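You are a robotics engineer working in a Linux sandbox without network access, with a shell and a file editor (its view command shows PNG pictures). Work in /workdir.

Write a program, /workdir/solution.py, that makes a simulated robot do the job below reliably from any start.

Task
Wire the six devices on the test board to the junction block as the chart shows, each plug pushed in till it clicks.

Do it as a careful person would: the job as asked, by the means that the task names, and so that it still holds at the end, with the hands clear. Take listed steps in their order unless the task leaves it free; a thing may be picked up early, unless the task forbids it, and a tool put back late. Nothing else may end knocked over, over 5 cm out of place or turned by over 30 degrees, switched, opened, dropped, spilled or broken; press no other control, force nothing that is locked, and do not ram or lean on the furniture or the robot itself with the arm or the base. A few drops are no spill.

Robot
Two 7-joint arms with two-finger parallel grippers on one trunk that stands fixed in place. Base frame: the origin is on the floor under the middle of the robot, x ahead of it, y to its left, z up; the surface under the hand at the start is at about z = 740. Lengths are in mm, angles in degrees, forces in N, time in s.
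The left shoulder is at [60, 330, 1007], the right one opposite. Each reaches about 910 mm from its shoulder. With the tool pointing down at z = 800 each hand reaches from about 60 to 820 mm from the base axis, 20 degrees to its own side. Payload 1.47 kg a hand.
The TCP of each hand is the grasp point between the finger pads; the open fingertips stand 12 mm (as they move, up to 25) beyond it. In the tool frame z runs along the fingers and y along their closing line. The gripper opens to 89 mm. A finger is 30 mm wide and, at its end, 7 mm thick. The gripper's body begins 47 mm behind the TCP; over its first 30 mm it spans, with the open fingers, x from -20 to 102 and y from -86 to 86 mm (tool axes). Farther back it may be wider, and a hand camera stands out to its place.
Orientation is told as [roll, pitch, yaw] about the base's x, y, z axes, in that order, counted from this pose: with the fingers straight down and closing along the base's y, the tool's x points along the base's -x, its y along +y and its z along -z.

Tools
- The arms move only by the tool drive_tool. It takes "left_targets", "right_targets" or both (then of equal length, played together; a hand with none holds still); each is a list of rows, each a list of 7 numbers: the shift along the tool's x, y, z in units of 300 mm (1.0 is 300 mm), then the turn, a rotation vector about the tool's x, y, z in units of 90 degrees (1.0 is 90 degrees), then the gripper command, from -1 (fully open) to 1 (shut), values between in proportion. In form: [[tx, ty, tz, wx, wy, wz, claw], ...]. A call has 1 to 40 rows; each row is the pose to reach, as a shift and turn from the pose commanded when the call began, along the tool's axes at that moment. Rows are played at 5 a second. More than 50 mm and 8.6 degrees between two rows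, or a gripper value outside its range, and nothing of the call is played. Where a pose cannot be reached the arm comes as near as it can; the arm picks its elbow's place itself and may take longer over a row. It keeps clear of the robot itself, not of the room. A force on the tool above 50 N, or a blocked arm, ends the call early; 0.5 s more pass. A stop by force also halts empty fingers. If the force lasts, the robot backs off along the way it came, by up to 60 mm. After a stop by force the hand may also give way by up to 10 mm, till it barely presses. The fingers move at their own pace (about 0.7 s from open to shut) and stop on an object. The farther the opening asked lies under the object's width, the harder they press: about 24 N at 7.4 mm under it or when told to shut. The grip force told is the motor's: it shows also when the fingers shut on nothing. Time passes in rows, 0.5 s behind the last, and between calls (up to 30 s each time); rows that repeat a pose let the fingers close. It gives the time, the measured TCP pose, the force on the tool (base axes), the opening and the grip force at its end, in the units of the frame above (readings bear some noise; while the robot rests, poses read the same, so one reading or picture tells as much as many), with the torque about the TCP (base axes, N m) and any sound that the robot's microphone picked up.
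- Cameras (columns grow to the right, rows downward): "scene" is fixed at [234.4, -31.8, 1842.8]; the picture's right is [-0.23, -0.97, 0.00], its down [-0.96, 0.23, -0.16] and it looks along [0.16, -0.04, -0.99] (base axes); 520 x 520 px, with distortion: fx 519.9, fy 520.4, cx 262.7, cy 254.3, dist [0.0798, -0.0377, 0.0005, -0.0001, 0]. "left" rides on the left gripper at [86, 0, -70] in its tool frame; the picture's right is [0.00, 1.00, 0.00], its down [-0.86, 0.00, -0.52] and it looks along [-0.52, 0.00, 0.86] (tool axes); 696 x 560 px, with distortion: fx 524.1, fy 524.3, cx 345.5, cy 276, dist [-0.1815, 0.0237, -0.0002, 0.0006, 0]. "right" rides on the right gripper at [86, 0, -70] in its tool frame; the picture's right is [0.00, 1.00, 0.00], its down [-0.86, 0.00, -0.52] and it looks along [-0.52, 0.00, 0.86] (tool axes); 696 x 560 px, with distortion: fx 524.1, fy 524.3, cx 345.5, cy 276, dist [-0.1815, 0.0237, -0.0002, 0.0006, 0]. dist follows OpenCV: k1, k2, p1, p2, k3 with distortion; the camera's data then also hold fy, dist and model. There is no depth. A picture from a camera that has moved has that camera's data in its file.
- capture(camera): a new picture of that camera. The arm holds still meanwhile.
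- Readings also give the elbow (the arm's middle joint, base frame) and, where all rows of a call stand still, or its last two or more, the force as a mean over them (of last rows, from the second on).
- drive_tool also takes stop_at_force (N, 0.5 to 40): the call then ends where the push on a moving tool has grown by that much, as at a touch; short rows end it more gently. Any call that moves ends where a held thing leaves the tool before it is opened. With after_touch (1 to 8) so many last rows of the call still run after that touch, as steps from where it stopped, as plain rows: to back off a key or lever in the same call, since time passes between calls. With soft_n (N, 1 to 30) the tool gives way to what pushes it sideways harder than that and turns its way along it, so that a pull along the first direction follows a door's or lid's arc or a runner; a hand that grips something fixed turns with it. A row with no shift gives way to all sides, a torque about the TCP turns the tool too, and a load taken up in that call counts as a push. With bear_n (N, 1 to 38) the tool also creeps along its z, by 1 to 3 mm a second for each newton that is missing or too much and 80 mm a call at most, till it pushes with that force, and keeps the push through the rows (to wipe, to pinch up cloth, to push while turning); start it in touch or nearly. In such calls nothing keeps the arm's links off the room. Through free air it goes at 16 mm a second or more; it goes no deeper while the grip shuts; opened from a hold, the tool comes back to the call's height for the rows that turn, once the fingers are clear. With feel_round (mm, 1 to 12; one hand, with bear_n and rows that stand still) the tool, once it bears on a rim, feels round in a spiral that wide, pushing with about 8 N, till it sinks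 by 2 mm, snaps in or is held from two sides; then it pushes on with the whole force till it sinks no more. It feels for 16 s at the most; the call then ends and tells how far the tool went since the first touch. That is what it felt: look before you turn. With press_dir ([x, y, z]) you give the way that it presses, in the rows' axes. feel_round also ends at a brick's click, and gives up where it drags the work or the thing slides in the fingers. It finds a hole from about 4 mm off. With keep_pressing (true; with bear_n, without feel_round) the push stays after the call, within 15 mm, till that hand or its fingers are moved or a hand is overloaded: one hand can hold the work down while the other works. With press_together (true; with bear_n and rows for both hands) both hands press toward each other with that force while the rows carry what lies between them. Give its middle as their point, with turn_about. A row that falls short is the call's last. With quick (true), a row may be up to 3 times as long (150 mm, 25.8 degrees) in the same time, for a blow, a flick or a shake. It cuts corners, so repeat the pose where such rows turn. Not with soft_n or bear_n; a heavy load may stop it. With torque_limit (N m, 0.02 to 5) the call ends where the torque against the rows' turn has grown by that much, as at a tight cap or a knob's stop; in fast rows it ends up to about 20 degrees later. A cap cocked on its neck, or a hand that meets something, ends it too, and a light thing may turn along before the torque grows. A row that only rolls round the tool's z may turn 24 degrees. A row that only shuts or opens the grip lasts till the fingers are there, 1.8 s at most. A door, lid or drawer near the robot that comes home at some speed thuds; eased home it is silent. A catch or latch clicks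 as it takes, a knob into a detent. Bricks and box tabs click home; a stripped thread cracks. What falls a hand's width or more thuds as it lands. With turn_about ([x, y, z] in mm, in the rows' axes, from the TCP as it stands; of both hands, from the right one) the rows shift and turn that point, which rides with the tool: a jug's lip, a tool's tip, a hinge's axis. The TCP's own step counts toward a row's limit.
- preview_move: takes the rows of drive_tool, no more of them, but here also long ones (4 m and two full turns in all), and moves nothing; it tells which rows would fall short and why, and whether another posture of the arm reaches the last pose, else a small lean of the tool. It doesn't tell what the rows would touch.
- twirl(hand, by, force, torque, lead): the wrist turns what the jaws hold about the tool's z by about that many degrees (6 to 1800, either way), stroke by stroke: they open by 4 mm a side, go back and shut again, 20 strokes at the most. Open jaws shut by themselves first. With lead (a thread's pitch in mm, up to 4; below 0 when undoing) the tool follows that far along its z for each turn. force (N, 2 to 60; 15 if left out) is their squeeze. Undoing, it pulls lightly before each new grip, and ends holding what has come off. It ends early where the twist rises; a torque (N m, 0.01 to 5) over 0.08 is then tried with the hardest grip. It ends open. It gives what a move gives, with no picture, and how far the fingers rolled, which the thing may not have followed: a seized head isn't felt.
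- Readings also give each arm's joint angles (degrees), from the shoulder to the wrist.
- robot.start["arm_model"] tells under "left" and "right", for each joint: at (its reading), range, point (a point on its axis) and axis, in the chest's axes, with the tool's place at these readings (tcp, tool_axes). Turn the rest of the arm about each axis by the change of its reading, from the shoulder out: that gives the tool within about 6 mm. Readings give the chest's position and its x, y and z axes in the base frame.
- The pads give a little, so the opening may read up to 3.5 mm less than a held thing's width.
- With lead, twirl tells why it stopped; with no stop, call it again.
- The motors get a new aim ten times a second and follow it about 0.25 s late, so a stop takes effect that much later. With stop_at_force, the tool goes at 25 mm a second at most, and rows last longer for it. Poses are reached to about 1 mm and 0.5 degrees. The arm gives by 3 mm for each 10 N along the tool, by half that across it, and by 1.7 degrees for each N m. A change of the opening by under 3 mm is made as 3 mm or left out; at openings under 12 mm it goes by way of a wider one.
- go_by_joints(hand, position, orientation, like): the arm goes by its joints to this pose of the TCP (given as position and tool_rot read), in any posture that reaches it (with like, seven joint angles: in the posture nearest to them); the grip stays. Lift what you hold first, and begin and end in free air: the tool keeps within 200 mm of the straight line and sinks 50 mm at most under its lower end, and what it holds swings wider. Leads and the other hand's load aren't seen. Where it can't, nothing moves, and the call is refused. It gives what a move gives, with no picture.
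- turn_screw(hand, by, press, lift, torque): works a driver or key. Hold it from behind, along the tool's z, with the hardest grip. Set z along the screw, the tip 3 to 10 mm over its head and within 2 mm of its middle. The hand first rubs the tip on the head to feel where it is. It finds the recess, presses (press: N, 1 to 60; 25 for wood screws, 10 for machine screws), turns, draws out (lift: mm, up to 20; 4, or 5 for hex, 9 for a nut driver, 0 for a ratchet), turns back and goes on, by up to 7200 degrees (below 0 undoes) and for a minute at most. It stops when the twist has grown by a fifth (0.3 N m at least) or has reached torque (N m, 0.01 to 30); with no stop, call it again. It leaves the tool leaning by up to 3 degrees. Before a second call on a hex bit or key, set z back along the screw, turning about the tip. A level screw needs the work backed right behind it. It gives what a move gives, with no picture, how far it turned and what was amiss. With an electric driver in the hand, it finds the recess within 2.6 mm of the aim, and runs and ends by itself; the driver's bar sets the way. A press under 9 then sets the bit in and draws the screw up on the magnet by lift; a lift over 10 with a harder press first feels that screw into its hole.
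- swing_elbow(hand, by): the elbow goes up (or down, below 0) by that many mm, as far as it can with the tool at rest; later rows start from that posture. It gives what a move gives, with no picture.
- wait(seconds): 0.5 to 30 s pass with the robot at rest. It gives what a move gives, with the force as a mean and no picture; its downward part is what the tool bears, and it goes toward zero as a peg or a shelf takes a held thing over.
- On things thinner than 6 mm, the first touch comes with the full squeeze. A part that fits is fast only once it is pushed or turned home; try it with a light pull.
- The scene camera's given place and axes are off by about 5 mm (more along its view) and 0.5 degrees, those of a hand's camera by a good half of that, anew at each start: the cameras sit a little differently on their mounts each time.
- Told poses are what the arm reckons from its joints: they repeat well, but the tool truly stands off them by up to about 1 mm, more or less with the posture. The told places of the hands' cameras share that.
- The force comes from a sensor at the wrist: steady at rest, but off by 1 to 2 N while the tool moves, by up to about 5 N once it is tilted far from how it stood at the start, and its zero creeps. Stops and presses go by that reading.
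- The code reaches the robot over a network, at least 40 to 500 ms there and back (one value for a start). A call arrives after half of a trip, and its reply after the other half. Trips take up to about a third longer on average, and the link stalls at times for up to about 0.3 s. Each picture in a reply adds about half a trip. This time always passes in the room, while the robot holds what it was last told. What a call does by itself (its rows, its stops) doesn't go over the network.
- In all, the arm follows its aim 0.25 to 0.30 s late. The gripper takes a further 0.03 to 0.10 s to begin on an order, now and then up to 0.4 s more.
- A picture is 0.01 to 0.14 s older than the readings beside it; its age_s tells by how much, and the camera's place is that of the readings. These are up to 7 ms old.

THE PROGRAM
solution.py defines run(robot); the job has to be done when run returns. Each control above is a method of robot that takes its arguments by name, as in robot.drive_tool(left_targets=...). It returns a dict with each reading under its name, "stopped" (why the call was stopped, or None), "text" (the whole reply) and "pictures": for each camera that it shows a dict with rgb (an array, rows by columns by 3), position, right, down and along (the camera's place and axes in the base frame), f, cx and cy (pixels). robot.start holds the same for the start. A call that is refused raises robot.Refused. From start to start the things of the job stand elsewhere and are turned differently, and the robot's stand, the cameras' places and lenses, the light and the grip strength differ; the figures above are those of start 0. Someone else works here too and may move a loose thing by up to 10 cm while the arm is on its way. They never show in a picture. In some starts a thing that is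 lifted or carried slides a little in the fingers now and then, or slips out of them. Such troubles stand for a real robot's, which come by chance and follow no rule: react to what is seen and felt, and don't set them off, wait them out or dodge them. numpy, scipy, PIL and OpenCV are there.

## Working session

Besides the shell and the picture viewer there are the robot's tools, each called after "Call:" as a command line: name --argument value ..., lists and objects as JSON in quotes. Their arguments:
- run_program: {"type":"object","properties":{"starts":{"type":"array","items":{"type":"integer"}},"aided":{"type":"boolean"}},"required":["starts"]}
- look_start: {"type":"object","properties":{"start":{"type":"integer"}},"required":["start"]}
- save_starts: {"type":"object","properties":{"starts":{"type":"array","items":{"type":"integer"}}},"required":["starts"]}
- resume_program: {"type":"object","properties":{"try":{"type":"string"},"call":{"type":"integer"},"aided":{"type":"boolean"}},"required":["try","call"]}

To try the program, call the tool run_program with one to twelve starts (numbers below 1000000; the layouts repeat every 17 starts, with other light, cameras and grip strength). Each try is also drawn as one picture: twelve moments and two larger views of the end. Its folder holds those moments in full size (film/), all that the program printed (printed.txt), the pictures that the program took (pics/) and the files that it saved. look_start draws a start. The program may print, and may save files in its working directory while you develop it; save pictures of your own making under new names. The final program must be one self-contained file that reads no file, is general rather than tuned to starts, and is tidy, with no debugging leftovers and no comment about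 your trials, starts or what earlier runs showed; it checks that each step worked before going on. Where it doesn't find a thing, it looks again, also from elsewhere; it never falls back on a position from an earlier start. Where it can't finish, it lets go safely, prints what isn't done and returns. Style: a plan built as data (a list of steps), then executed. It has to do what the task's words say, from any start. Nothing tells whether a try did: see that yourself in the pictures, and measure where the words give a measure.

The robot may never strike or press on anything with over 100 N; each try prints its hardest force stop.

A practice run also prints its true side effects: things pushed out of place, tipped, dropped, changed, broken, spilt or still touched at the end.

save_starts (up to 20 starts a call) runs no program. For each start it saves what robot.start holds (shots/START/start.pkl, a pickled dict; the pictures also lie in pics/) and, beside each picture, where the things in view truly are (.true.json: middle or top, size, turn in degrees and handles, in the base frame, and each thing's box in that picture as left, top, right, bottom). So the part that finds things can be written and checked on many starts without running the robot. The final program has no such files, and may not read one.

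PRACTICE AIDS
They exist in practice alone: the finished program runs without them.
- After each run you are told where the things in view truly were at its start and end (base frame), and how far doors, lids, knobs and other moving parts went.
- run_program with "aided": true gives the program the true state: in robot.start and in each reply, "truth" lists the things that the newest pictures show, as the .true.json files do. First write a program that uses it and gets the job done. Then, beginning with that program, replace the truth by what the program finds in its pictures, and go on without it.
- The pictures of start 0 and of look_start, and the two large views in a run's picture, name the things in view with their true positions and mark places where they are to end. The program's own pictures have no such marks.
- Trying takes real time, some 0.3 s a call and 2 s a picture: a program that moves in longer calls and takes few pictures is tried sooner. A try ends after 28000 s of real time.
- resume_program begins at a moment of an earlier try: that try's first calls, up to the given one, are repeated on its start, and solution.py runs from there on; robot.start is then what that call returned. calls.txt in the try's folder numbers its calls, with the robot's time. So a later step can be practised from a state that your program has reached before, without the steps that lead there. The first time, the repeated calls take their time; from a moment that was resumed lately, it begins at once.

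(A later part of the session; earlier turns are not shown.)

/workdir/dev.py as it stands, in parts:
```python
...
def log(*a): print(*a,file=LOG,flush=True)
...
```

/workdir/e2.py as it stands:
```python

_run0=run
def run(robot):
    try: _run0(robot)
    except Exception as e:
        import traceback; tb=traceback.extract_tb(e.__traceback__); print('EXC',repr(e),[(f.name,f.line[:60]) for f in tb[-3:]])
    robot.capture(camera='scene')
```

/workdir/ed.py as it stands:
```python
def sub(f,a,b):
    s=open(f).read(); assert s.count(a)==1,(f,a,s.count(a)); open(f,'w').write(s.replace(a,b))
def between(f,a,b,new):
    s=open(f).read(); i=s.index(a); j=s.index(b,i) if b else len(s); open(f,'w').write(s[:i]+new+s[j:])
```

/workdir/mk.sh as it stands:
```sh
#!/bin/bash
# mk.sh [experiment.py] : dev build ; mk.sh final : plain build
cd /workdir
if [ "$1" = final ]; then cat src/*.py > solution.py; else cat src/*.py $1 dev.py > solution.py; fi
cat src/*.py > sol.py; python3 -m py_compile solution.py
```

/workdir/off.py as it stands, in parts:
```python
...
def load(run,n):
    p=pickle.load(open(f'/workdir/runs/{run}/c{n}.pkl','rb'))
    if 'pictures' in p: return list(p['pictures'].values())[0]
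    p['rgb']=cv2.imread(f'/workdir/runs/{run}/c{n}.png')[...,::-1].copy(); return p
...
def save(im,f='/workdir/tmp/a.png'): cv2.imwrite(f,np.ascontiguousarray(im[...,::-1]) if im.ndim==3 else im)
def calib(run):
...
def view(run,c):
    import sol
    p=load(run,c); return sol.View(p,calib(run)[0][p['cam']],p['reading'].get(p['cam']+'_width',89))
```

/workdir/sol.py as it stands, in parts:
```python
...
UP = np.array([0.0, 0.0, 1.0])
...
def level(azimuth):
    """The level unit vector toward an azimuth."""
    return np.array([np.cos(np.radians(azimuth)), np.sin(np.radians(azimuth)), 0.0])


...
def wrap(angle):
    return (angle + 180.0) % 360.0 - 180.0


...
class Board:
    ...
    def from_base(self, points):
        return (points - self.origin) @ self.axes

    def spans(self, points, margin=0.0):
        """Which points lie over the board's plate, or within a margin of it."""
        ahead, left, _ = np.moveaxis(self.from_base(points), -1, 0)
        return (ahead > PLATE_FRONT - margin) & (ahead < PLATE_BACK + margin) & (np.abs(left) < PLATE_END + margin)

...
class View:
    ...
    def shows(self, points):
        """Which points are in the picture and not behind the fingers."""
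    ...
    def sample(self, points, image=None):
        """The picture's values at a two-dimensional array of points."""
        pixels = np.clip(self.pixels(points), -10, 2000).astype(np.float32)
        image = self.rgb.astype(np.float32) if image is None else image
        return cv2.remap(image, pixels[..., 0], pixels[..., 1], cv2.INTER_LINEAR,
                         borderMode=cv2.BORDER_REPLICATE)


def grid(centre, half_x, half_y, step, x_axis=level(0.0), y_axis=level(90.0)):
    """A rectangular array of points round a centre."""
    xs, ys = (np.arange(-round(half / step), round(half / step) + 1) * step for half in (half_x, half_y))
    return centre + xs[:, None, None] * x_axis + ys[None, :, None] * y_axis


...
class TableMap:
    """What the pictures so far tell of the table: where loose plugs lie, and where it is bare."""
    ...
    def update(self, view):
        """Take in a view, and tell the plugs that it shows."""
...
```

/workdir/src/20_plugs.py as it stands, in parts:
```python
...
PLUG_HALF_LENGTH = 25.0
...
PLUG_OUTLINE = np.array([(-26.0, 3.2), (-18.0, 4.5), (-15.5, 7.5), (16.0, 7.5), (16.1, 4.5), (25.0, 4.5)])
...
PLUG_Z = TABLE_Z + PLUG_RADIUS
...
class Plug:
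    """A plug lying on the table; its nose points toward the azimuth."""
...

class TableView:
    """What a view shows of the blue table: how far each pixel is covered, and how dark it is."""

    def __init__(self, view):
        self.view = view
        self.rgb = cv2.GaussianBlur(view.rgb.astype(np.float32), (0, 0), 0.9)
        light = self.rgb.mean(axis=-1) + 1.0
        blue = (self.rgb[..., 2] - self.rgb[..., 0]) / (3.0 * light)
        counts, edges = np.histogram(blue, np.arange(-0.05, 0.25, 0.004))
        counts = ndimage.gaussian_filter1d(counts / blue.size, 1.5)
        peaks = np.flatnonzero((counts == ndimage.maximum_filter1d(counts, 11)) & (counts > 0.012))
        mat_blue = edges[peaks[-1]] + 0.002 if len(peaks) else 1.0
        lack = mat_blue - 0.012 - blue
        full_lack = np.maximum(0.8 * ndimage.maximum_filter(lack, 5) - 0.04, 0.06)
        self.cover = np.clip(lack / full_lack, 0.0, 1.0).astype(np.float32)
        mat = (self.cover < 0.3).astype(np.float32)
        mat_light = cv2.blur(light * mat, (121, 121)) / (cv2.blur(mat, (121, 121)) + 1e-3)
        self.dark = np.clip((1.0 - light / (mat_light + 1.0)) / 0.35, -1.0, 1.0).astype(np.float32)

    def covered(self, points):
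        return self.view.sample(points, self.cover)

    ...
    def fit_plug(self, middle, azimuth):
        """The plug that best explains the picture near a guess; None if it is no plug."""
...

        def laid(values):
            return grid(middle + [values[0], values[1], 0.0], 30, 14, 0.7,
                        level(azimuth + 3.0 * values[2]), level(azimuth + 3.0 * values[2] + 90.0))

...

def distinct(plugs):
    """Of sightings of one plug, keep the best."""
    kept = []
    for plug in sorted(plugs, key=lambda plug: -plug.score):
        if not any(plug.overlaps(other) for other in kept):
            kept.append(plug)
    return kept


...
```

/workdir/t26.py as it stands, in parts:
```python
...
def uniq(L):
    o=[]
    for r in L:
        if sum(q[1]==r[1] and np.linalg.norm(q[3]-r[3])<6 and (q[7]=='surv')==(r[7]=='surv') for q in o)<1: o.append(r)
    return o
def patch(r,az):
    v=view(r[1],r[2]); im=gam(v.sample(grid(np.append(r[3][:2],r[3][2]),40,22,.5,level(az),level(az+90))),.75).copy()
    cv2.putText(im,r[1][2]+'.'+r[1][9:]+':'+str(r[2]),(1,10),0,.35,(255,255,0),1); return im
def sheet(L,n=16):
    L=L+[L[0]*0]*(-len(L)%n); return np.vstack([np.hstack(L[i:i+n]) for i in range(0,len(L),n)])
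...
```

View /workdir/tmp/a.png

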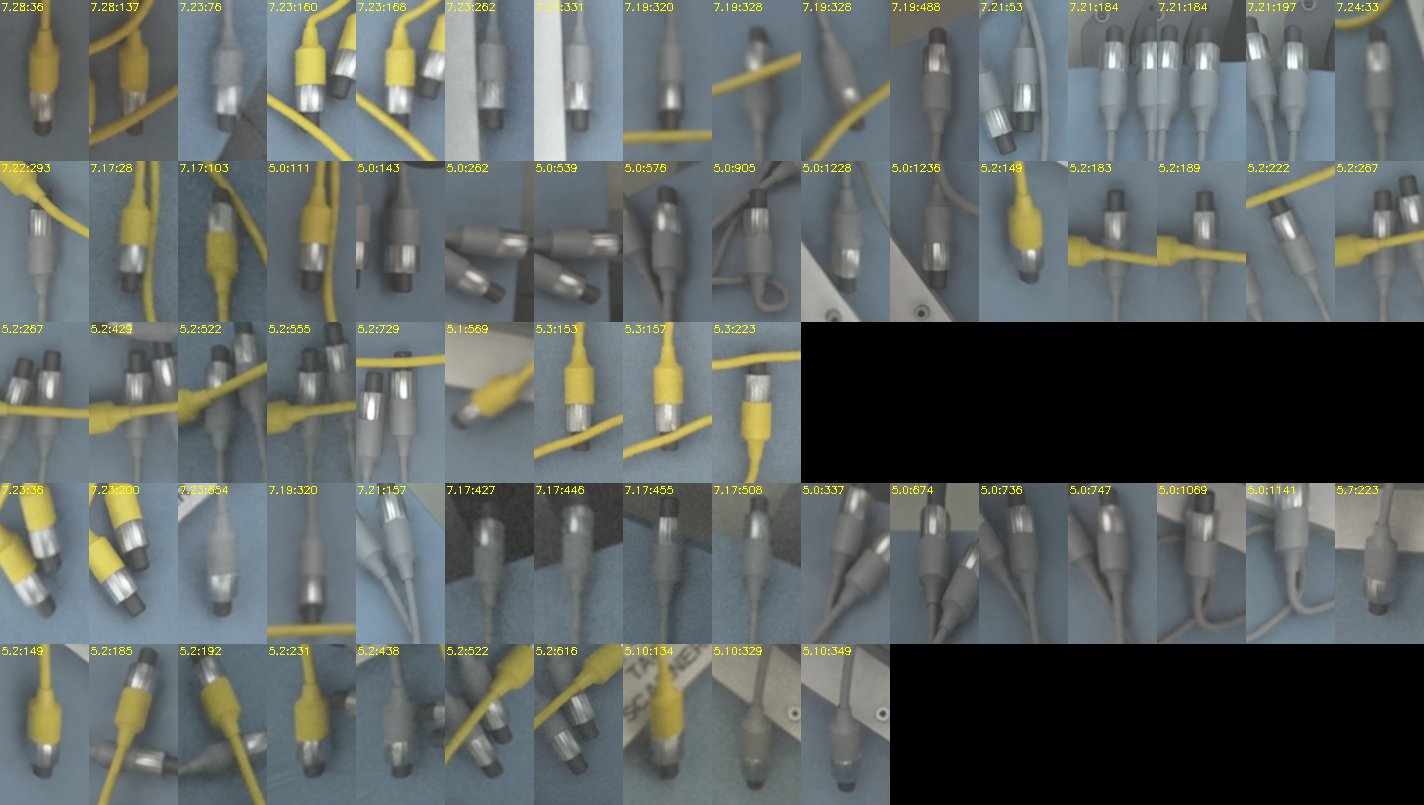

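```bash
cd /workdir; python3 - <<'E'
from ed import *
f='src/20_plugs.py'
between(f,'        mat = (self.cover < 0.3)','    def covered','''        mat = (self.cover < 0.3).astype(np.float32)
        mat_light = cv2.blur(light * mat, (121, 121)) / (cv2.blur(mat, (121, 121)) + 1e-3)
        self.light = np.log(light).astype(np.float32)
        self.shade = np.log(light / (mat_light + 1.0)).astype(np.float32)

''')
between(f,'        def laid(values):','def distinct','''        nose, ring, body = plug_zones(along, across)
        contrast = 0.15 * np.abs(edge).sum() * (ring / ring.sum() - nose / nose.sum())

        def laid(values):
            return grid(middle + [values[0], values[1], 0.0], 30, 14, 0.7,
                        level(azimuth + 3.0 * values[2]), level(azimuth + 3.0 * values[2] + 90.0))

        def misfit(values):
            points = laid(values)
            return -np.sum(edge * self.covered(points) + contrast * self.view.sample(points + 4.0 * UP, self.light))

        best = minimize(misfit, np.zeros(3), method="Nelder-Mead",
                        options={"initial_simplex": 1.5 * np.eye(4, 3), "xatol": 0.1, "fatol": 1.0, "maxfev": 120}).x
        points = laid(best)
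        if not self.view.shows(points[beyond < 1.0]).all():
            return None
        cover, light = self.covered(points), self.view.sample(points + 4.0 * UP, self.light)
        inside, round_it = beyond < -1.5, (beyond > 1.5) & (beyond < 4.0) & (along > -24.0)
        score = cover[inside].mean() - cover[round_it].mean()
        rgb = self.view.sample(points + 4.0 * UP, self.rgb)
        yellow = rgb[..., 2] < 0.35 * (rgb[..., 0] + rgb[..., 1])
        colour = "yellow" if yellow[body].mean() > 0.5 else "grey"
        plug = Plug(middle + [best[0], best[1], 0.0], wrap(azimuth + 3.0 * best[2]), colour, score)
        plug.f = dict(score=score, cb=cover[body].mean(), cn=cover[nose].mean(), ci=cover[inside].mean(), rn=np.percentile(light[ring], 80) - np.median(light[nose]),
                      rb=np.percentile(light[ring], 90) - np.median(light[body]), bn=np.median(light[body]) - np.median(light[nose]), sh=np.median(self.view.sample(points + 4 * UP, self.shade)[nose]),
                      yb=yellow[body].mean(), yr=yellow[ring].mean(), sb=np.subtract(*np.percentile(light[body], [85, 15])))
        return plug

    def plugs(self, board, centre, half_x, half_y):
        """The plugs in a rectangle of the table, off the board."""
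        step = 1.5
        points = grid(np.append(centre[:2], PLUG_Z), half_x + 30, half_y + 30, step)
        cover, light = self.covered(points), self.view.sample(points + 4.0 * UP, self.light)
        offsets, azimuths, scores = grid(np.zeros(3), 33, 33, step), np.arange(-180.0, 180.0, 10.0), []
        for azimuth in azimuths:
            along, across = offsets @ level(azimuth), np.abs(offsets @ level(azimuth + 90.0))
            beyond = np.maximum(across - np.interp(along, *PLUG_OUTLINE.T), along - PLUG_HALF_LENGTH)
            inside, round_it = (beyond < -1.0) & (along > -24.0), (beyond > 2.0) & (beyond < 5.0) & (along > -24.0)
            nose, ring, _ = plug_zones(along, across)
            shape, contrast = inside / inside.sum() - round_it / round_it.sum(), ring / ring.sum() - nose / nose.sum()
            scores.append(cv2.filter2D(cover, -1, shape) + 0.4 * np.minimum(cv2.filter2D(light, -1, contrast), 0.8))
        score = np.max(scores, axis=0) * (self.view.shows(points) & ~board.spans(points, 5.0))
        turn = np.argmax(scores, axis=0)
        found = []
        for i, j in np.argwhere((score == ndimage.maximum_filter(score, 7)) & (score > 0.55)):
            plug = self.fit_plug(points[i, j], azimuths[turn[i, j]])
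            if plug is not None and not board.spans(plug.middle, 5.0):
                plug.f['coarse'] = score[i, j]
                found.append(plug)
        return found


''')
sub(f,'''class TableView:''','''def plug_zones(along, across):
    """Which points of a plug's plane lie on its dark nose, on its metal ring and on its coloured body."""
    return [(along > start) & (along < end) & (np.abs(across) < half)
            for start, end, half in ((17.5, 24.0, 3.2), (4.0, 14.5, 4.6), (-13.0, 0.0, 4.6))]


class TableView:''')
E
./mk.sh e2.py; cat > t27.py <<'E'
from off import *; from sol import *; from t26 import R,uniq
from multiprocessing import Pool
import random,time
def one(a):
    run,c=a; p=load(run,c); m,b=calib(run); v=view(run,c); tm=TableMap(b); t0=time.time(); seen=tm.update(v); T=p['truth']; out=[]
    P=[t for t in T if 'plug' in t['name']]; last=[t for t in T if 'lead' in t['name']][-1]
    for s in seen:
        t=min(P,key=lambda t:np.linalg.norm((s.middle-np.array(t['centre']))[:2])); d=(s.middle-np.array(t['centre']))
        out.append(dict(getattr(s,'f',{}),run=run,c=c,m=s.middle,az=s.azimuth,col=s.colour,d=np.linalg.norm(d[:2]),dal=d@level(s.azimuth),dac=d@level(s.azimuth+90),daz=(s.azimuth-t['yaw'])%180-90,z=t['centre'][2],tcol=t['name'].split()[0],
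             far=min(np.linalg.norm(s.middle-np.array(q)) for q in last['corners']),who=p['who'][:4],u=b.from_base(s.middle)[0],dt=time.time()-t0))
    return out
if __name__=='__main__':
    random.seed(1)
    pics={(r[1],r[2]) for r in uniq([r for r in R if r[0]=='pos' and not r[5]])+uniq([r for r in R if r[0]=='neg' and r[5]>70])}|{(r[1],r[2]) for r in random.sample(R,40)}|{('017_start21',76),('017_start21',131)}
    C=sum(Pool().map(one,sorted(pics),2),[]); pickle.dump((pics,C),open('tmp/cand.pk','wb')); print(len(pics),len(C),np.mean([c['dt'] for c in C]))
E
time OMP_NUM_THREADS=1 python3 t27.py
```

```text
100 607 0.8531529373156377
real	0m41.886s
user	1m20.248s
sys	0m1.642s
```

```bash
cd /workdir; export OMP_NUM_THREADS=1; cat > t28.py <<'E'
from off import *; from sol import *; from t26 import R,patch,sheet
pics,C=pickle.load(open('tmp/cand.pk','rb'))
pos=[c for c in C if c['d']<4 and abs(c['daz'])<15]; neg=[c for c in C if c['d']>=7 and c['far']>70]
print(len(pos),len(neg))
for col in('grey','yellow'):
  print(col)
  for k in('coarse','score','cb','cn','ci','rn','rb','bn','sh','yb','yr','sb'):
    print('  ',k,np.percentile([c[k] for c in pos if c['col']==col],[0,2,10,50,90,98,100]),'|',np.percentile([c[k] for c in neg if c['col']==col] or [0],[0,10,50,90,100]))
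print([np.percentile([abs(c[k]) for c in pos if c['who']!='surv'],[50,90,99]) for k in('dal','dac','daz')],np.mean([c['dal'] for c in pos]))
def ok(c): return c['score']>.25 and c['cb']>.85 and c['cn']>.6 and c['rn']>.55 and c['bn']>.15 and c['sh']<-.2 and c['yr']<.5 and (c['col']=='yellow' or c['rb']>.15)
print(sum(map(ok,pos)),sum(map(ok,neg)))
f=lambda c:patch(('',c['run'],c['c'],c['m']),c['az'])
A=[c for c in pos if not ok(c)]; B=[c for c in C if ok(c) and not(c['d']<4 and abs(c['daz'])<15) and c['far']>70]
save(np.vstack([sheet([f(c) for c in A[:32]]),sheet([f(c) for c in B[:48]])]))
for c in A[:32]: print(c['c'],{k:round(float(c[k]),2) for k in('score','cb','cn','rn','rb','bn','sh','yr')})
tr=[r for r in R if r[0]=='pos' and (r[1],r[2]) in pics]
print(len(tr),sum(r[5] for r in tr),sum(any(ok(c) and (c['run'],c['c'])==(r[1],r[2]) and np.linalg.norm((c['m']-r[3])[:2])<5 for c in C) for r in tr))
E
python3 t28.py
```

```text
263 217
grey
   coarse [0.58 0.62 0.75 1.14 1.23 1.26 1.28] | [0.55 0.55 0.58 0.65 0.84]
   score [0.33 0.36 0.48 0.86 0.95 0.98 0.99] | [0.17 0.31 0.4  0.51 0.68]
   cb [0.85 0.88 0.94 1.   1.   1.   1.  ] | [0.25 0.44 1.   1.   1.  ]
   cn [0.75 0.94 0.97 0.99 1.   1.   1.  ] | [0.12 0.43 0.95 1.   1.  ]
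   ci [0.93 0.94 0.95 0.98 1.   1.   1.  ] | [0.42 0.51 0.92 1.   1.  ]
   rn [-0.01  0.76  0.87  1.01  1.12  1.18  1.26] | [0.02 0.09 0.38 0.85 1.23]
   rb [-0.16  0.41  0.45  0.6   0.71  0.79  0.92] | [-0.27 -0.06  0.1   0.72  1.27]
   bn [0.17 0.33 0.42 0.53 0.59 0.61 0.66] | [-0.59 -0.08  0.33  0.61  0.94]
   sh [-0.58 -0.55 -0.52 -0.47 -0.42 -0.38  0.05] | [-1.   -0.85 -0.42 -0.02  0.14]
   yb [0.   0.   0.   0.   0.21 0.45 0.48] | [0.   0.   0.   0.26 0.49]
   yr [0.   0.   0.   0.   0.   0.12 0.35] | [0.   0.   0.   0.35 1.  ]
   sb [0.05 0.07 0.09 0.14 0.27 0.38 0.68] | [0.01 0.03 0.08 0.54 1.34]
yellow
   coarse [0.8  0.82 0.93 1.17 1.23 1.24 1.26] | [0.55 0.55 0.6  0.73 0.87]
   score [0.5  0.53 0.63 0.88 0.92 0.94 0.94] | [0.23 0.31 0.48 0.7  0.84]
   cb [1. 1. 1. 1. 1. 1. 1.] | [0.5  0.67 0.89 1.   1.  ]
   cn [0.81 0.84 0.91 0.99 1.   1.   1.  ] | [0.15 0.24 0.7  0.96 1.  ]
   ci [0.95 0.96 0.97 0.98 0.98 0.99 0.99] | [0.55 0.69 0.83 0.94 0.97]
   rn [0.59 0.71 0.81 0.95 1.09 1.15 1.16] | [0.09 0.15 0.41 0.76 0.87]
   rb [0.08 0.17 0.2  0.3  0.44 0.51 0.57] | [-0.18  0.03  0.21  0.33  0.49]
   bn [0.57 0.6  0.65 0.72 0.78 0.83 0.88] | [-0.09 -0.03  0.22  0.66  0.8 ]
   sh [-0.6  -0.53 -0.51 -0.46 -0.39 -0.35 -0.33] | [-0.58 -0.45 -0.19  0.03  0.1 ]
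   yb [1. 1. 1. 1. 1. 1. 1.] | [0.53 0.56 0.79 0.99 1.  ]
   yr [0.   0.   0.   0.   0.02 0.24 0.7 ] | [0.   0.   0.77 1.   1.  ]
   sb [0.05 0.06 0.07 0.1  0.13 0.15 0.16] | [0.09 0.21 0.42 0.61 0.75]
[array([0.81, 2.1 , 2.63]), array([0.77, 1.75, 2.35]), array([0.45, 3.2 , 7.41])] -0.3548111274891606
261 15
641 {'score': 0.52, 'cb': 0.9, 'cn': 0.96, 'rn': -0.01, 'rb': -0.16, 'bn': 0.17, 'sh': 0.05, 'yr': 0.0}
137 {'score': 0.67, 'cb': 1.0, 'cn': 0.91, 'rn': 0.69, 'rb': 0.18, 'bn': 0.63, 'sh': -0.41, 'yr': 0.7}
307 236 294
```

View /workdir/tmp/a.png

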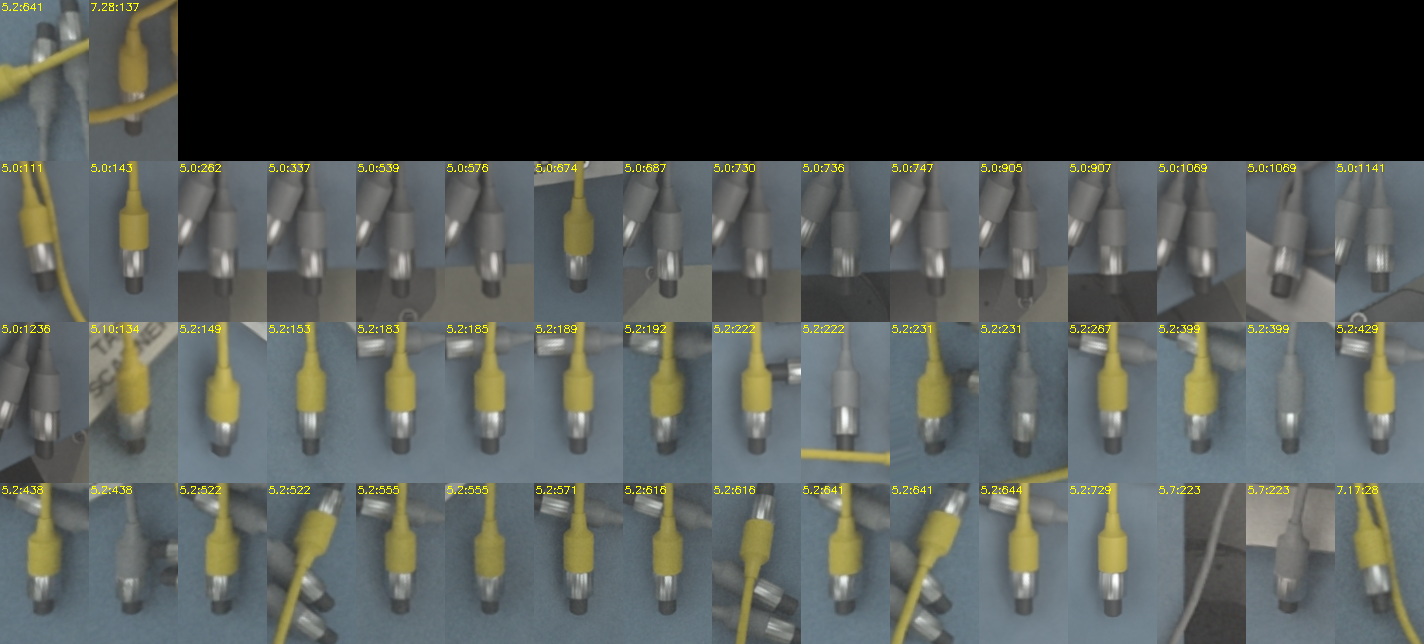

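```bash
cd /workdir; export OMP_NUM_THREADS=1; python3 - <<'E'
from off import *; from sol import *; from t26 import R,patch,sheet
pics,C=pickle.load(open('tmp/cand.pk','rb'))
def ok0(c): return c['score']>.25 and c['cb']>.85 and c['cn']>.6 and c['rn']>.55 and c['bn']>.15 and c['sh']<-.2 and c['yr']<.5 and (c['col']=='yellow' or c['rb']>.15)
def ok(c): return c['score']>.3 and c['ci']>.88 and c['rn']>.6 and c['bn']>.25 and c['yr']<.5 and (c['col']=='yellow' or c['rb']>.28)
A=[c for c in C if ok(c) and not ok0(c)]; B=[c for c in C if ok0(c) and not ok(c)]; D=sorted([c for c in C if ok(c)],key=lambda c:c['score'])[:32]
print(len(A),len(B),[{k:round(float(c[k]),2) for k in('score','ci','rn','rb','bn','sh','sb')} for c in A+B])
f=lambda c:patch(('',c['run'],c['c'],c['m']),c['az'])
save(np.vstack([sheet([f(c) for c in X]) for X in(A,B,D) if X]))
E
```

```text
1 16 [{'score': 0.49, 'ci': 0.92, 'rn': 0.67, 'rb': 0.31, 'bn': 0.4, 'sh': -0.22, 'sb': 0.86}, {'score': 0.3, 'ci': 1.0, 'rn': 1.05, 'rb': 0.69, 'bn': 0.51, 'sh': -0.42, 'sb': 0.17}, {'score': 0.31, 'ci': 0.85, 'rn': 0.87, 'rb': 0.21, 'bn': 0.8, 'sh': -0.56, 'sb': 0.28}, {'score': 0.31, 'ci': 0.79, 'rn': 0.69, 'rb': 0.05, 'bn': 0.74, 'sh': -0.52, 'sb': 0.26}, {'score': 0.59, 'ci': 0.91, 'rn': 0.7, 'rb': 0.22, 'bn': 0.55, 'sh': -0.52, 'sb': 0.08}, {'score': 0.26, 'ci': 1.0, 'rn': 1.23, 'rb': 1.0, 'bn': 0.37, 'sh': -0.64, 'sb': 0.19}, {'score': 0.28, 'ci': 1.0, 'rn': 0.76, 'rb': 0.32, 'bn': 0.44, 'sh': -0.61, 'sb': 0.07}, {'score': 0.28, 'ci': 1.0, 'rn': 0.97, 'rb': 0.67, 'bn': 0.42, 'sh': -0.49, 'sb': 0.07}, {'score': 0.29, 'ci': 0.99, 'rn': 0.92, 'rb': 0.73, 'bn': 0.23, 'sh': -0.86, 'sb': 0.06}, {'score': 0.29, 'ci': 1.0, 'rn': 1.06, 'rb': 0.72, 'bn': 0.45, 'sh': -0.51, 'sb': 0.07}, {'score': 0.28, 'ci': 1.0, 'rn': 0.91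, 'rb': 0.73, 'bn': 0.23, 'sh': -0.87, 'sb': 0.04}, {'score': 0.28, 'ci': 1.0, 'rn': 1.01, 'rb': 0.7, 'bn': 0.43, 'sh': -0.49, 'sb': 0.06}, {'score': 0.27, 'ci': 1.0, 'rn': 0.89, 'rb': 0.7, 'bn': 0.22, 'sh': -0.84, 'sb': 0.05}, {'score': 0.26, 'ci': 1.0, 'rn': 0.99, 'rb': 0.67, 'bn': 0.44, 'sh': -0.52, 'sb': 0.07}, {'score': 0.27, 'ci': 1.0, 'rn': 0.9, 'rb': 0.74, 'bn': 0.2, 'sh': -0.85, 'sb': 0.09}, {'score': 0.3, 'ci': 1.0, 'rn': 1.03, 'rb': 0.59, 'bn': 0.55, 'sh': -0.46, 'sb': 0.11}, {'score': 0.63, 'ci': 0.97, 'rn': 0.59, 'rb': 0.08, 'bn': 0.57, 'sh': -0.36, 'sb': 0.1}]
```

View /workdir/tmp/a.png

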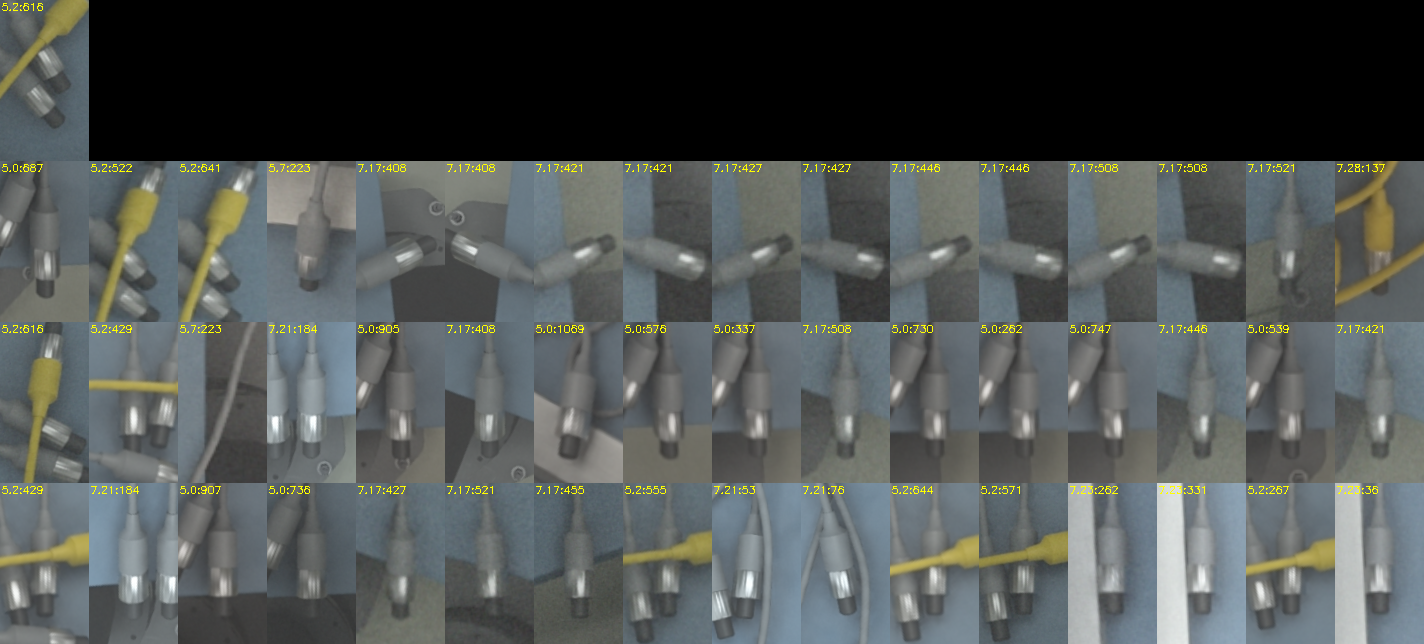

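```bash
cd /workdir; wc -l src/*.py; cat mk.sh; cat ed.py; cat src/10_base.py
```

```text
  262 src/10_base.py
  160 src/20_plugs.py
   56 src/25_map.py
  104 src/30_chart.py
  223 src/40_hand.py
  267 src/45_ways.py
  363 src/50_job.py
 1435 total
#!/bin/bash
# mk.sh [experiment.py] : dev build ; mk.sh final : plain build
cd /workdir
if [ "$1" = final ]; then cat src/*.py > solution.py; else cat src/*.py $1 dev.py > solution.py; fi
cat src/*.py > sol.py; python3 -m py_compile solution.py
def sub(f,a,b):
    s=open(f).read(); assert s.count(a)==1,(f,a,s.count(a)); open(f,'w').write(s.replace(a,b))
def between(f,a,b,new):
    s=open(f).read(); i=s.index(a); j=s.index(b,i) if b else len(s); open(f,'w').write(s[:i]+new+s[j:])
"""Wire the six devices on the test board to the junction block, as the chart shows.

The hand cameras find the board, calibrate themselves on its sockets and read the chart.
Each lead is then lifted clear of the others by one plug, its other plug is laid on a free
spot (so it is certain which plug belongs to it), and both are pushed in till they click.
Lengths are in mm, angles in degrees, forces in N.
"""
from contextlib import suppress
from dataclasses import dataclass, replace
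from itertools import product
from typing import Callable

import cv2
import numpy as np
from scipy import ndimage
from scipy.optimize import least_squares, linear_sum_assignment, minimize
from scipy.spatial.transform import Rotation

UP = np.array([0.0, 0.0, 1.0])
TABLE_Z = 740.0
TRAVEL_Z = TABLE_Z + 190.0

# The board, from the middle of its block: ahead, to the left, and above the table.
SOCKETS = {
    "emergency stop": (-8.0, 290.0, 53.2),
    "light barrier": (-8.0, 215.0, 49.8),
    "tag scanner": (-8.0, 150.0, 54.0),
    "gate switch": (-8.0, -150.0, 46.0),
    "vacuum switch": (-8.0, -215.0, 44.3),
    "signal lamp": (-8.0, -290.0, 44.0),
    **{f"port {n}": (0.0, 119.0 - 34.0 * n, 40.0) for n in range(1, 7)},
}
PORTS = [name for name in SOCKETS if name.startswith("port")]
HOLE_RADIUS = 4.9
PLATE_FRONT, PLATE_BACK, PLATE_END = -62.0, 88.0, 335.0

# The gripper.
FULL_OPENING = 89.0
FINGER_REACH = 25.0
FINGER_HALF_WIDTH = 15.0
FINGER_THICKNESS = 7.0
CAMERA_PLACE = np.array([86.0, 0.0, -70.0])
CAMERA_LEAN = 31.0


class Trouble(Exception):
    """A step did not work; its message tells what was seen or felt."""


# ---------------------------------------------------------------- geometry

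def unit(vector):
    return np.asarray(vector, float) / np.linalg.norm(vector)


def level(azimuth):
    """The level unit vector toward an azimuth."""
    return np.array([np.cos(np.radians(azimuth)), np.sin(np.radians(azimuth)), 0.0])


def azimuth_of(vector):
    return np.degrees(np.arctan2(vector[1], vector[0]))


def wrap(angle):
    return (angle + 180.0) % 360.0 - 180.0


def tool_axes(azimuth, tilt):
    """The tool's axes with its camera toward the azimuth and its fingers raised that way by the tilt."""
    sine, cosine = np.sin(np.radians(tilt)), np.cos(np.radians(tilt))
    x, z = cosine * level(azimuth) + sine * UP, sine * level(azimuth) - cosine * UP
    return np.column_stack([x, np.cross(z, x), z])


FINGERS_DOWN = tool_axes(180.0, 0.0)


@dataclass
class Pose:
    """A pose of the TCP. The azimuth is not wrapped, as it also tells which way the wrist is wound."""
    place: np.ndarray
    azimuth: float
    tilt: float

    @property
    def axes(self):
        return tool_axes(self.azimuth, self.tilt)

    def shifted(self, shift):
        return Pose(self.place + shift, self.azimuth, self.tilt)

    def at_height(self, z):
        return self.shifted((z - self.place[2]) * UP)

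    def rows_to(self, other, speed):
        """How many rows the way to another pose takes at a speed (mm/s)."""
        return max(np.linalg.norm(other.place - self.place) / (speed / 5.0),
                   np.hypot(other.azimuth - self.azimuth, other.tilt - self.tilt) / 7.5)

    def toward(self, other, share):
        return Pose(self.place + share * (other.place - self.place),
                    self.azimuth + share * (other.azimuth - self.azimuth),
                    self.tilt + share * (other.tilt - self.tilt))


def looking_at(target, distance, azimuth=0.0, tilt=CAMERA_LEAN):
    """The pose that has the target on the hand camera's axis."""
    sight = tool_axes(azimuth, tilt - CAMERA_LEAN)[:, 2]
    return Pose(target - distance * sight - tool_axes(azimuth, tilt) @ CAMERA_PLACE, azimuth, tilt)


@dataclass
class Board:
    """Where the middle of the block stands on the table, and how the board is turned."""
    origin: np.ndarray
    yaw: float

    @property
    def axes(self):
        return np.column_stack([level(self.yaw), level(self.yaw + 90.0), UP])

    def to_base(self, points):
        return self.origin + np.asarray(points, float) @ self.axes.T

    def from_base(self, points):
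        return (points - self.origin) @ self.axes

    def spans(self, points, margin=0.0):
        """Which points lie over the board's plate, or within a margin of it."""
        ahead, left, _ = np.moveaxis(self.from_base(points), -1, 0)
        return (ahead > PLATE_FRONT - margin) & (ahead < PLATE_BACK + margin) & (np.abs(left) < PLATE_END + margin)

    def socket(self, name):
        return self.to_base(SOCKETS[name])


# ---------------------------------------------------------------- pictures

class View:
    """A picture with its camera; the mount error (shift, then turn) corrects the camera's told place."""

    def __init__(self, picture, mount_error=np.zeros(6), opening=FULL_OPENING):
        self.rgb, self.opening = picture["rgb"], opening
        told = np.column_stack([picture["right"], picture["down"], picture["along"]])
        self.place = picture["position"] + told @ mount_error[:3]
        self.axes = told @ Rotation.from_rotvec(mount_error[3:], degrees=True).as_matrix()
        self.focus = np.array([picture["f"], picture["fy"]])
        self.centre = np.array([picture["cx"], picture["cy"]])
        self.lens = np.asarray(picture["dist"], float)

    def pixels(self, points):
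        local = (points - self.place) @ self.axes
        depth = np.maximum(local[..., 2], 1e-3)
        x, y = local[..., 0] / depth, local[..., 1] / depth
        k1, k2, p1, p2, k3 = self.lens
        r2 = np.minimum(x * x + y * y, 1.5)
        radial = 1 + r2 * (k1 + r2 * (k2 + r2 * k3))
        bent = np.stack([x * radial + 2 * p1 * x * y + p2 * (r2 + 2 * x * x),
                         y * radial + 2 * p2 * x * y + p1 * (r2 + 2 * y * y)], axis=-1)
        return bent * self.focus + self.centre

    def sees(self, points, margin=2):
        pixels = self.pixels(points)
        return np.all((pixels >= margin) & (pixels < np.array(self.rgb.shape[1::-1]) - margin), axis=-1)

    def shows(self, points):
        """Which points are in the picture and not behind the fingers."""
        right, down, along = np.moveaxis((points - self.place) @ self.axes, -1, 0)
        sine, cosine = np.sin(np.radians(CAMERA_LEAN)), np.cos(np.radians(CAMERA_LEAN))
        inward, outward = cosine * down + sine * along, cosine * along - sine * down
        reach = np.interp(self.opening, [45.0, FULL_OPENING], [FINGER_REACH, 12.0])
        to_tips = (reach + 2.0 - CAMERA_PLACE[2]) / np.maximum(outward, 1e-6)
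        to_far_side = (CAMERA_PLACE[0] + FINGER_HALF_WIDTH + 5.0) / np.maximum(inward, 1e-6)
        hidden = ((to_tips * inward > CAMERA_PLACE[0] - FINGER_HALF_WIDTH - 2.0)
                  & (np.abs(right) * np.minimum(to_tips, to_far_side) > self.opening / 2 - 5.0))
        return self.sees(points) & ~hidden

    def sample(self, points, image=None):
        """The picture's values at a two-dimensional array of points."""
        pixels = np.clip(self.pixels(points), -10, 2000).astype(np.float32)
        image = self.rgb.astype(np.float32) if image is None else image
        return cv2.remap(image, pixels[..., 0], pixels[..., 1], cv2.INTER_LINEAR,
                         borderMode=cv2.BORDER_REPLICATE)


def grid(centre, half_x, half_y, step, x_axis=level(0.0), y_axis=level(90.0)):
    """A rectangular array of points round a centre."""
    xs, ys = (np.arange(-round(half / step), round(half / step) + 1) * step for half in (half_x, half_y))
    return centre + xs[:, None, None] * x_axis + ys[None, :, None] * y_axis


def ring_response(grey, step):
    """For each pixel, how well a dark hole of a socket's size in a lighter ring is centred on it."""
    slope_x, slope_y = np.gradient(ndimage.gaussian_filter(np.log(grey + 10.0), 0.4 / step), step)
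    offsets = grid(np.zeros(3), HOLE_RADIUS + 1.5, HOLE_RADIUS + 1.5, step)[..., :2].astype(np.float32)
    radius = np.linalg.norm(offsets, axis=-1) + 1e-6
    weight = np.exp(-0.5 * ((radius - HOLE_RADIUS) / max(0.3, 0.5 * step)) ** 2)
    weight /= weight.sum()
    softening = np.hypot(np.hypot(slope_x, slope_y), 0.08)
    return sum(cv2.filter2D(slope / softening, -1, weight * offsets[..., i] / radius)
               for i, slope in enumerate((slope_x, slope_y)))


def find_ring(view, expected, search):
    """The middle of the socket near an expected point, at that height; None if it does not show."""
    step, border = 0.25, 28
    if not view.sees(expected, 30):
        return None
    points = grid(expected, search + border * step, search + border * step, step)
    response = ring_response(view.sample(points).mean(axis=-1), step)
    inner = response[border:-border, border:-border]
    i, j = np.add(np.unravel_index(inner.argmax(), inner.shape), border)
    if response[i, j] < 0.62:
        return None
    top = np.maximum(response[i - 4:i + 5, j - 4:j + 5] - 0.9 * response[i, j], 0.0)
    return np.average(points[i - 4:i + 5, j - 4:j + 5].reshape(-1, 3), axis=0, weights=top.ravel())


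def find_board(views):
    """Find the block's row of six ports in views from above."""
    points = grid(np.array([570.0, 0.0, TABLE_Z + SOCKETS["port 1"][2]]), 200, 500, 1.0)
    response = np.max([ring_response(view.sample(points).mean(axis=-1), 1.0) * view.sees(points, 10)
                       for view in views], axis=0)
    response = ndimage.maximum_filter(response, 3)
    best_score, best = 0.55, None
    for yaw in np.arange(-40.0, 40.1, 1.0):
        offsets = Board(np.zeros(3), yaw).to_base([SOCKETS[port] for port in PORTS])
        scores = [np.roll(response, -np.round(offset[:2]).astype(int), axis=(0, 1)) for offset in offsets]
        score = (np.mean(scores, axis=0) + np.min(scores, axis=0)) / 2
        spot = np.unravel_index(score.argmax(), score.shape)
        if score[spot] > best_score:
            best_score, best = score[spot], Board(np.append(points[spot][:2], TABLE_Z), yaw)
    return best


def fit_mount(pictures, board):
    """A camera's mount error and the board's place, such that all pictures agree on the sockets."""
    def unpack(values):
        return values[:6], Board(values[6:9], values[9])

    def misses(values):
        mount_error, trial = unpack(values)
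        views = [View(picture, mount_error) for picture in pictures]
        pixels = [views[i].pixels(trial.socket(name)) - seen for i, name, seen in sightings]
        return np.concatenate(pixels + [mount_error / [10, 10, 10, 1, 1, 1]])

    values = np.concatenate([np.zeros(6), board.origin, [board.yaw]])
    for search in (11.0, 4.0):
        mount_error, board = unpack(values)
        sightings = []
        for i, picture in enumerate(pictures):
            view = View(picture, mount_error)
            rings = {name: find_ring(view, board.socket(name), search) for name in SOCKETS}
            sightings += [(i, name, view.pixels(ring)) for name, ring in rings.items() if ring is not None]
        if len({i for i, _, _ in sightings}) < 3:
            raise Trouble("the sockets show in too few pictures")
        fit = least_squares(misses, values, loss="soft_l1", f_scale=0.5)
        values = fit.x
    if np.median(np.abs(fit.fun)) > 1.0:
        raise Trouble("the pictures disagree on the sockets")
    return unpack(values)
```

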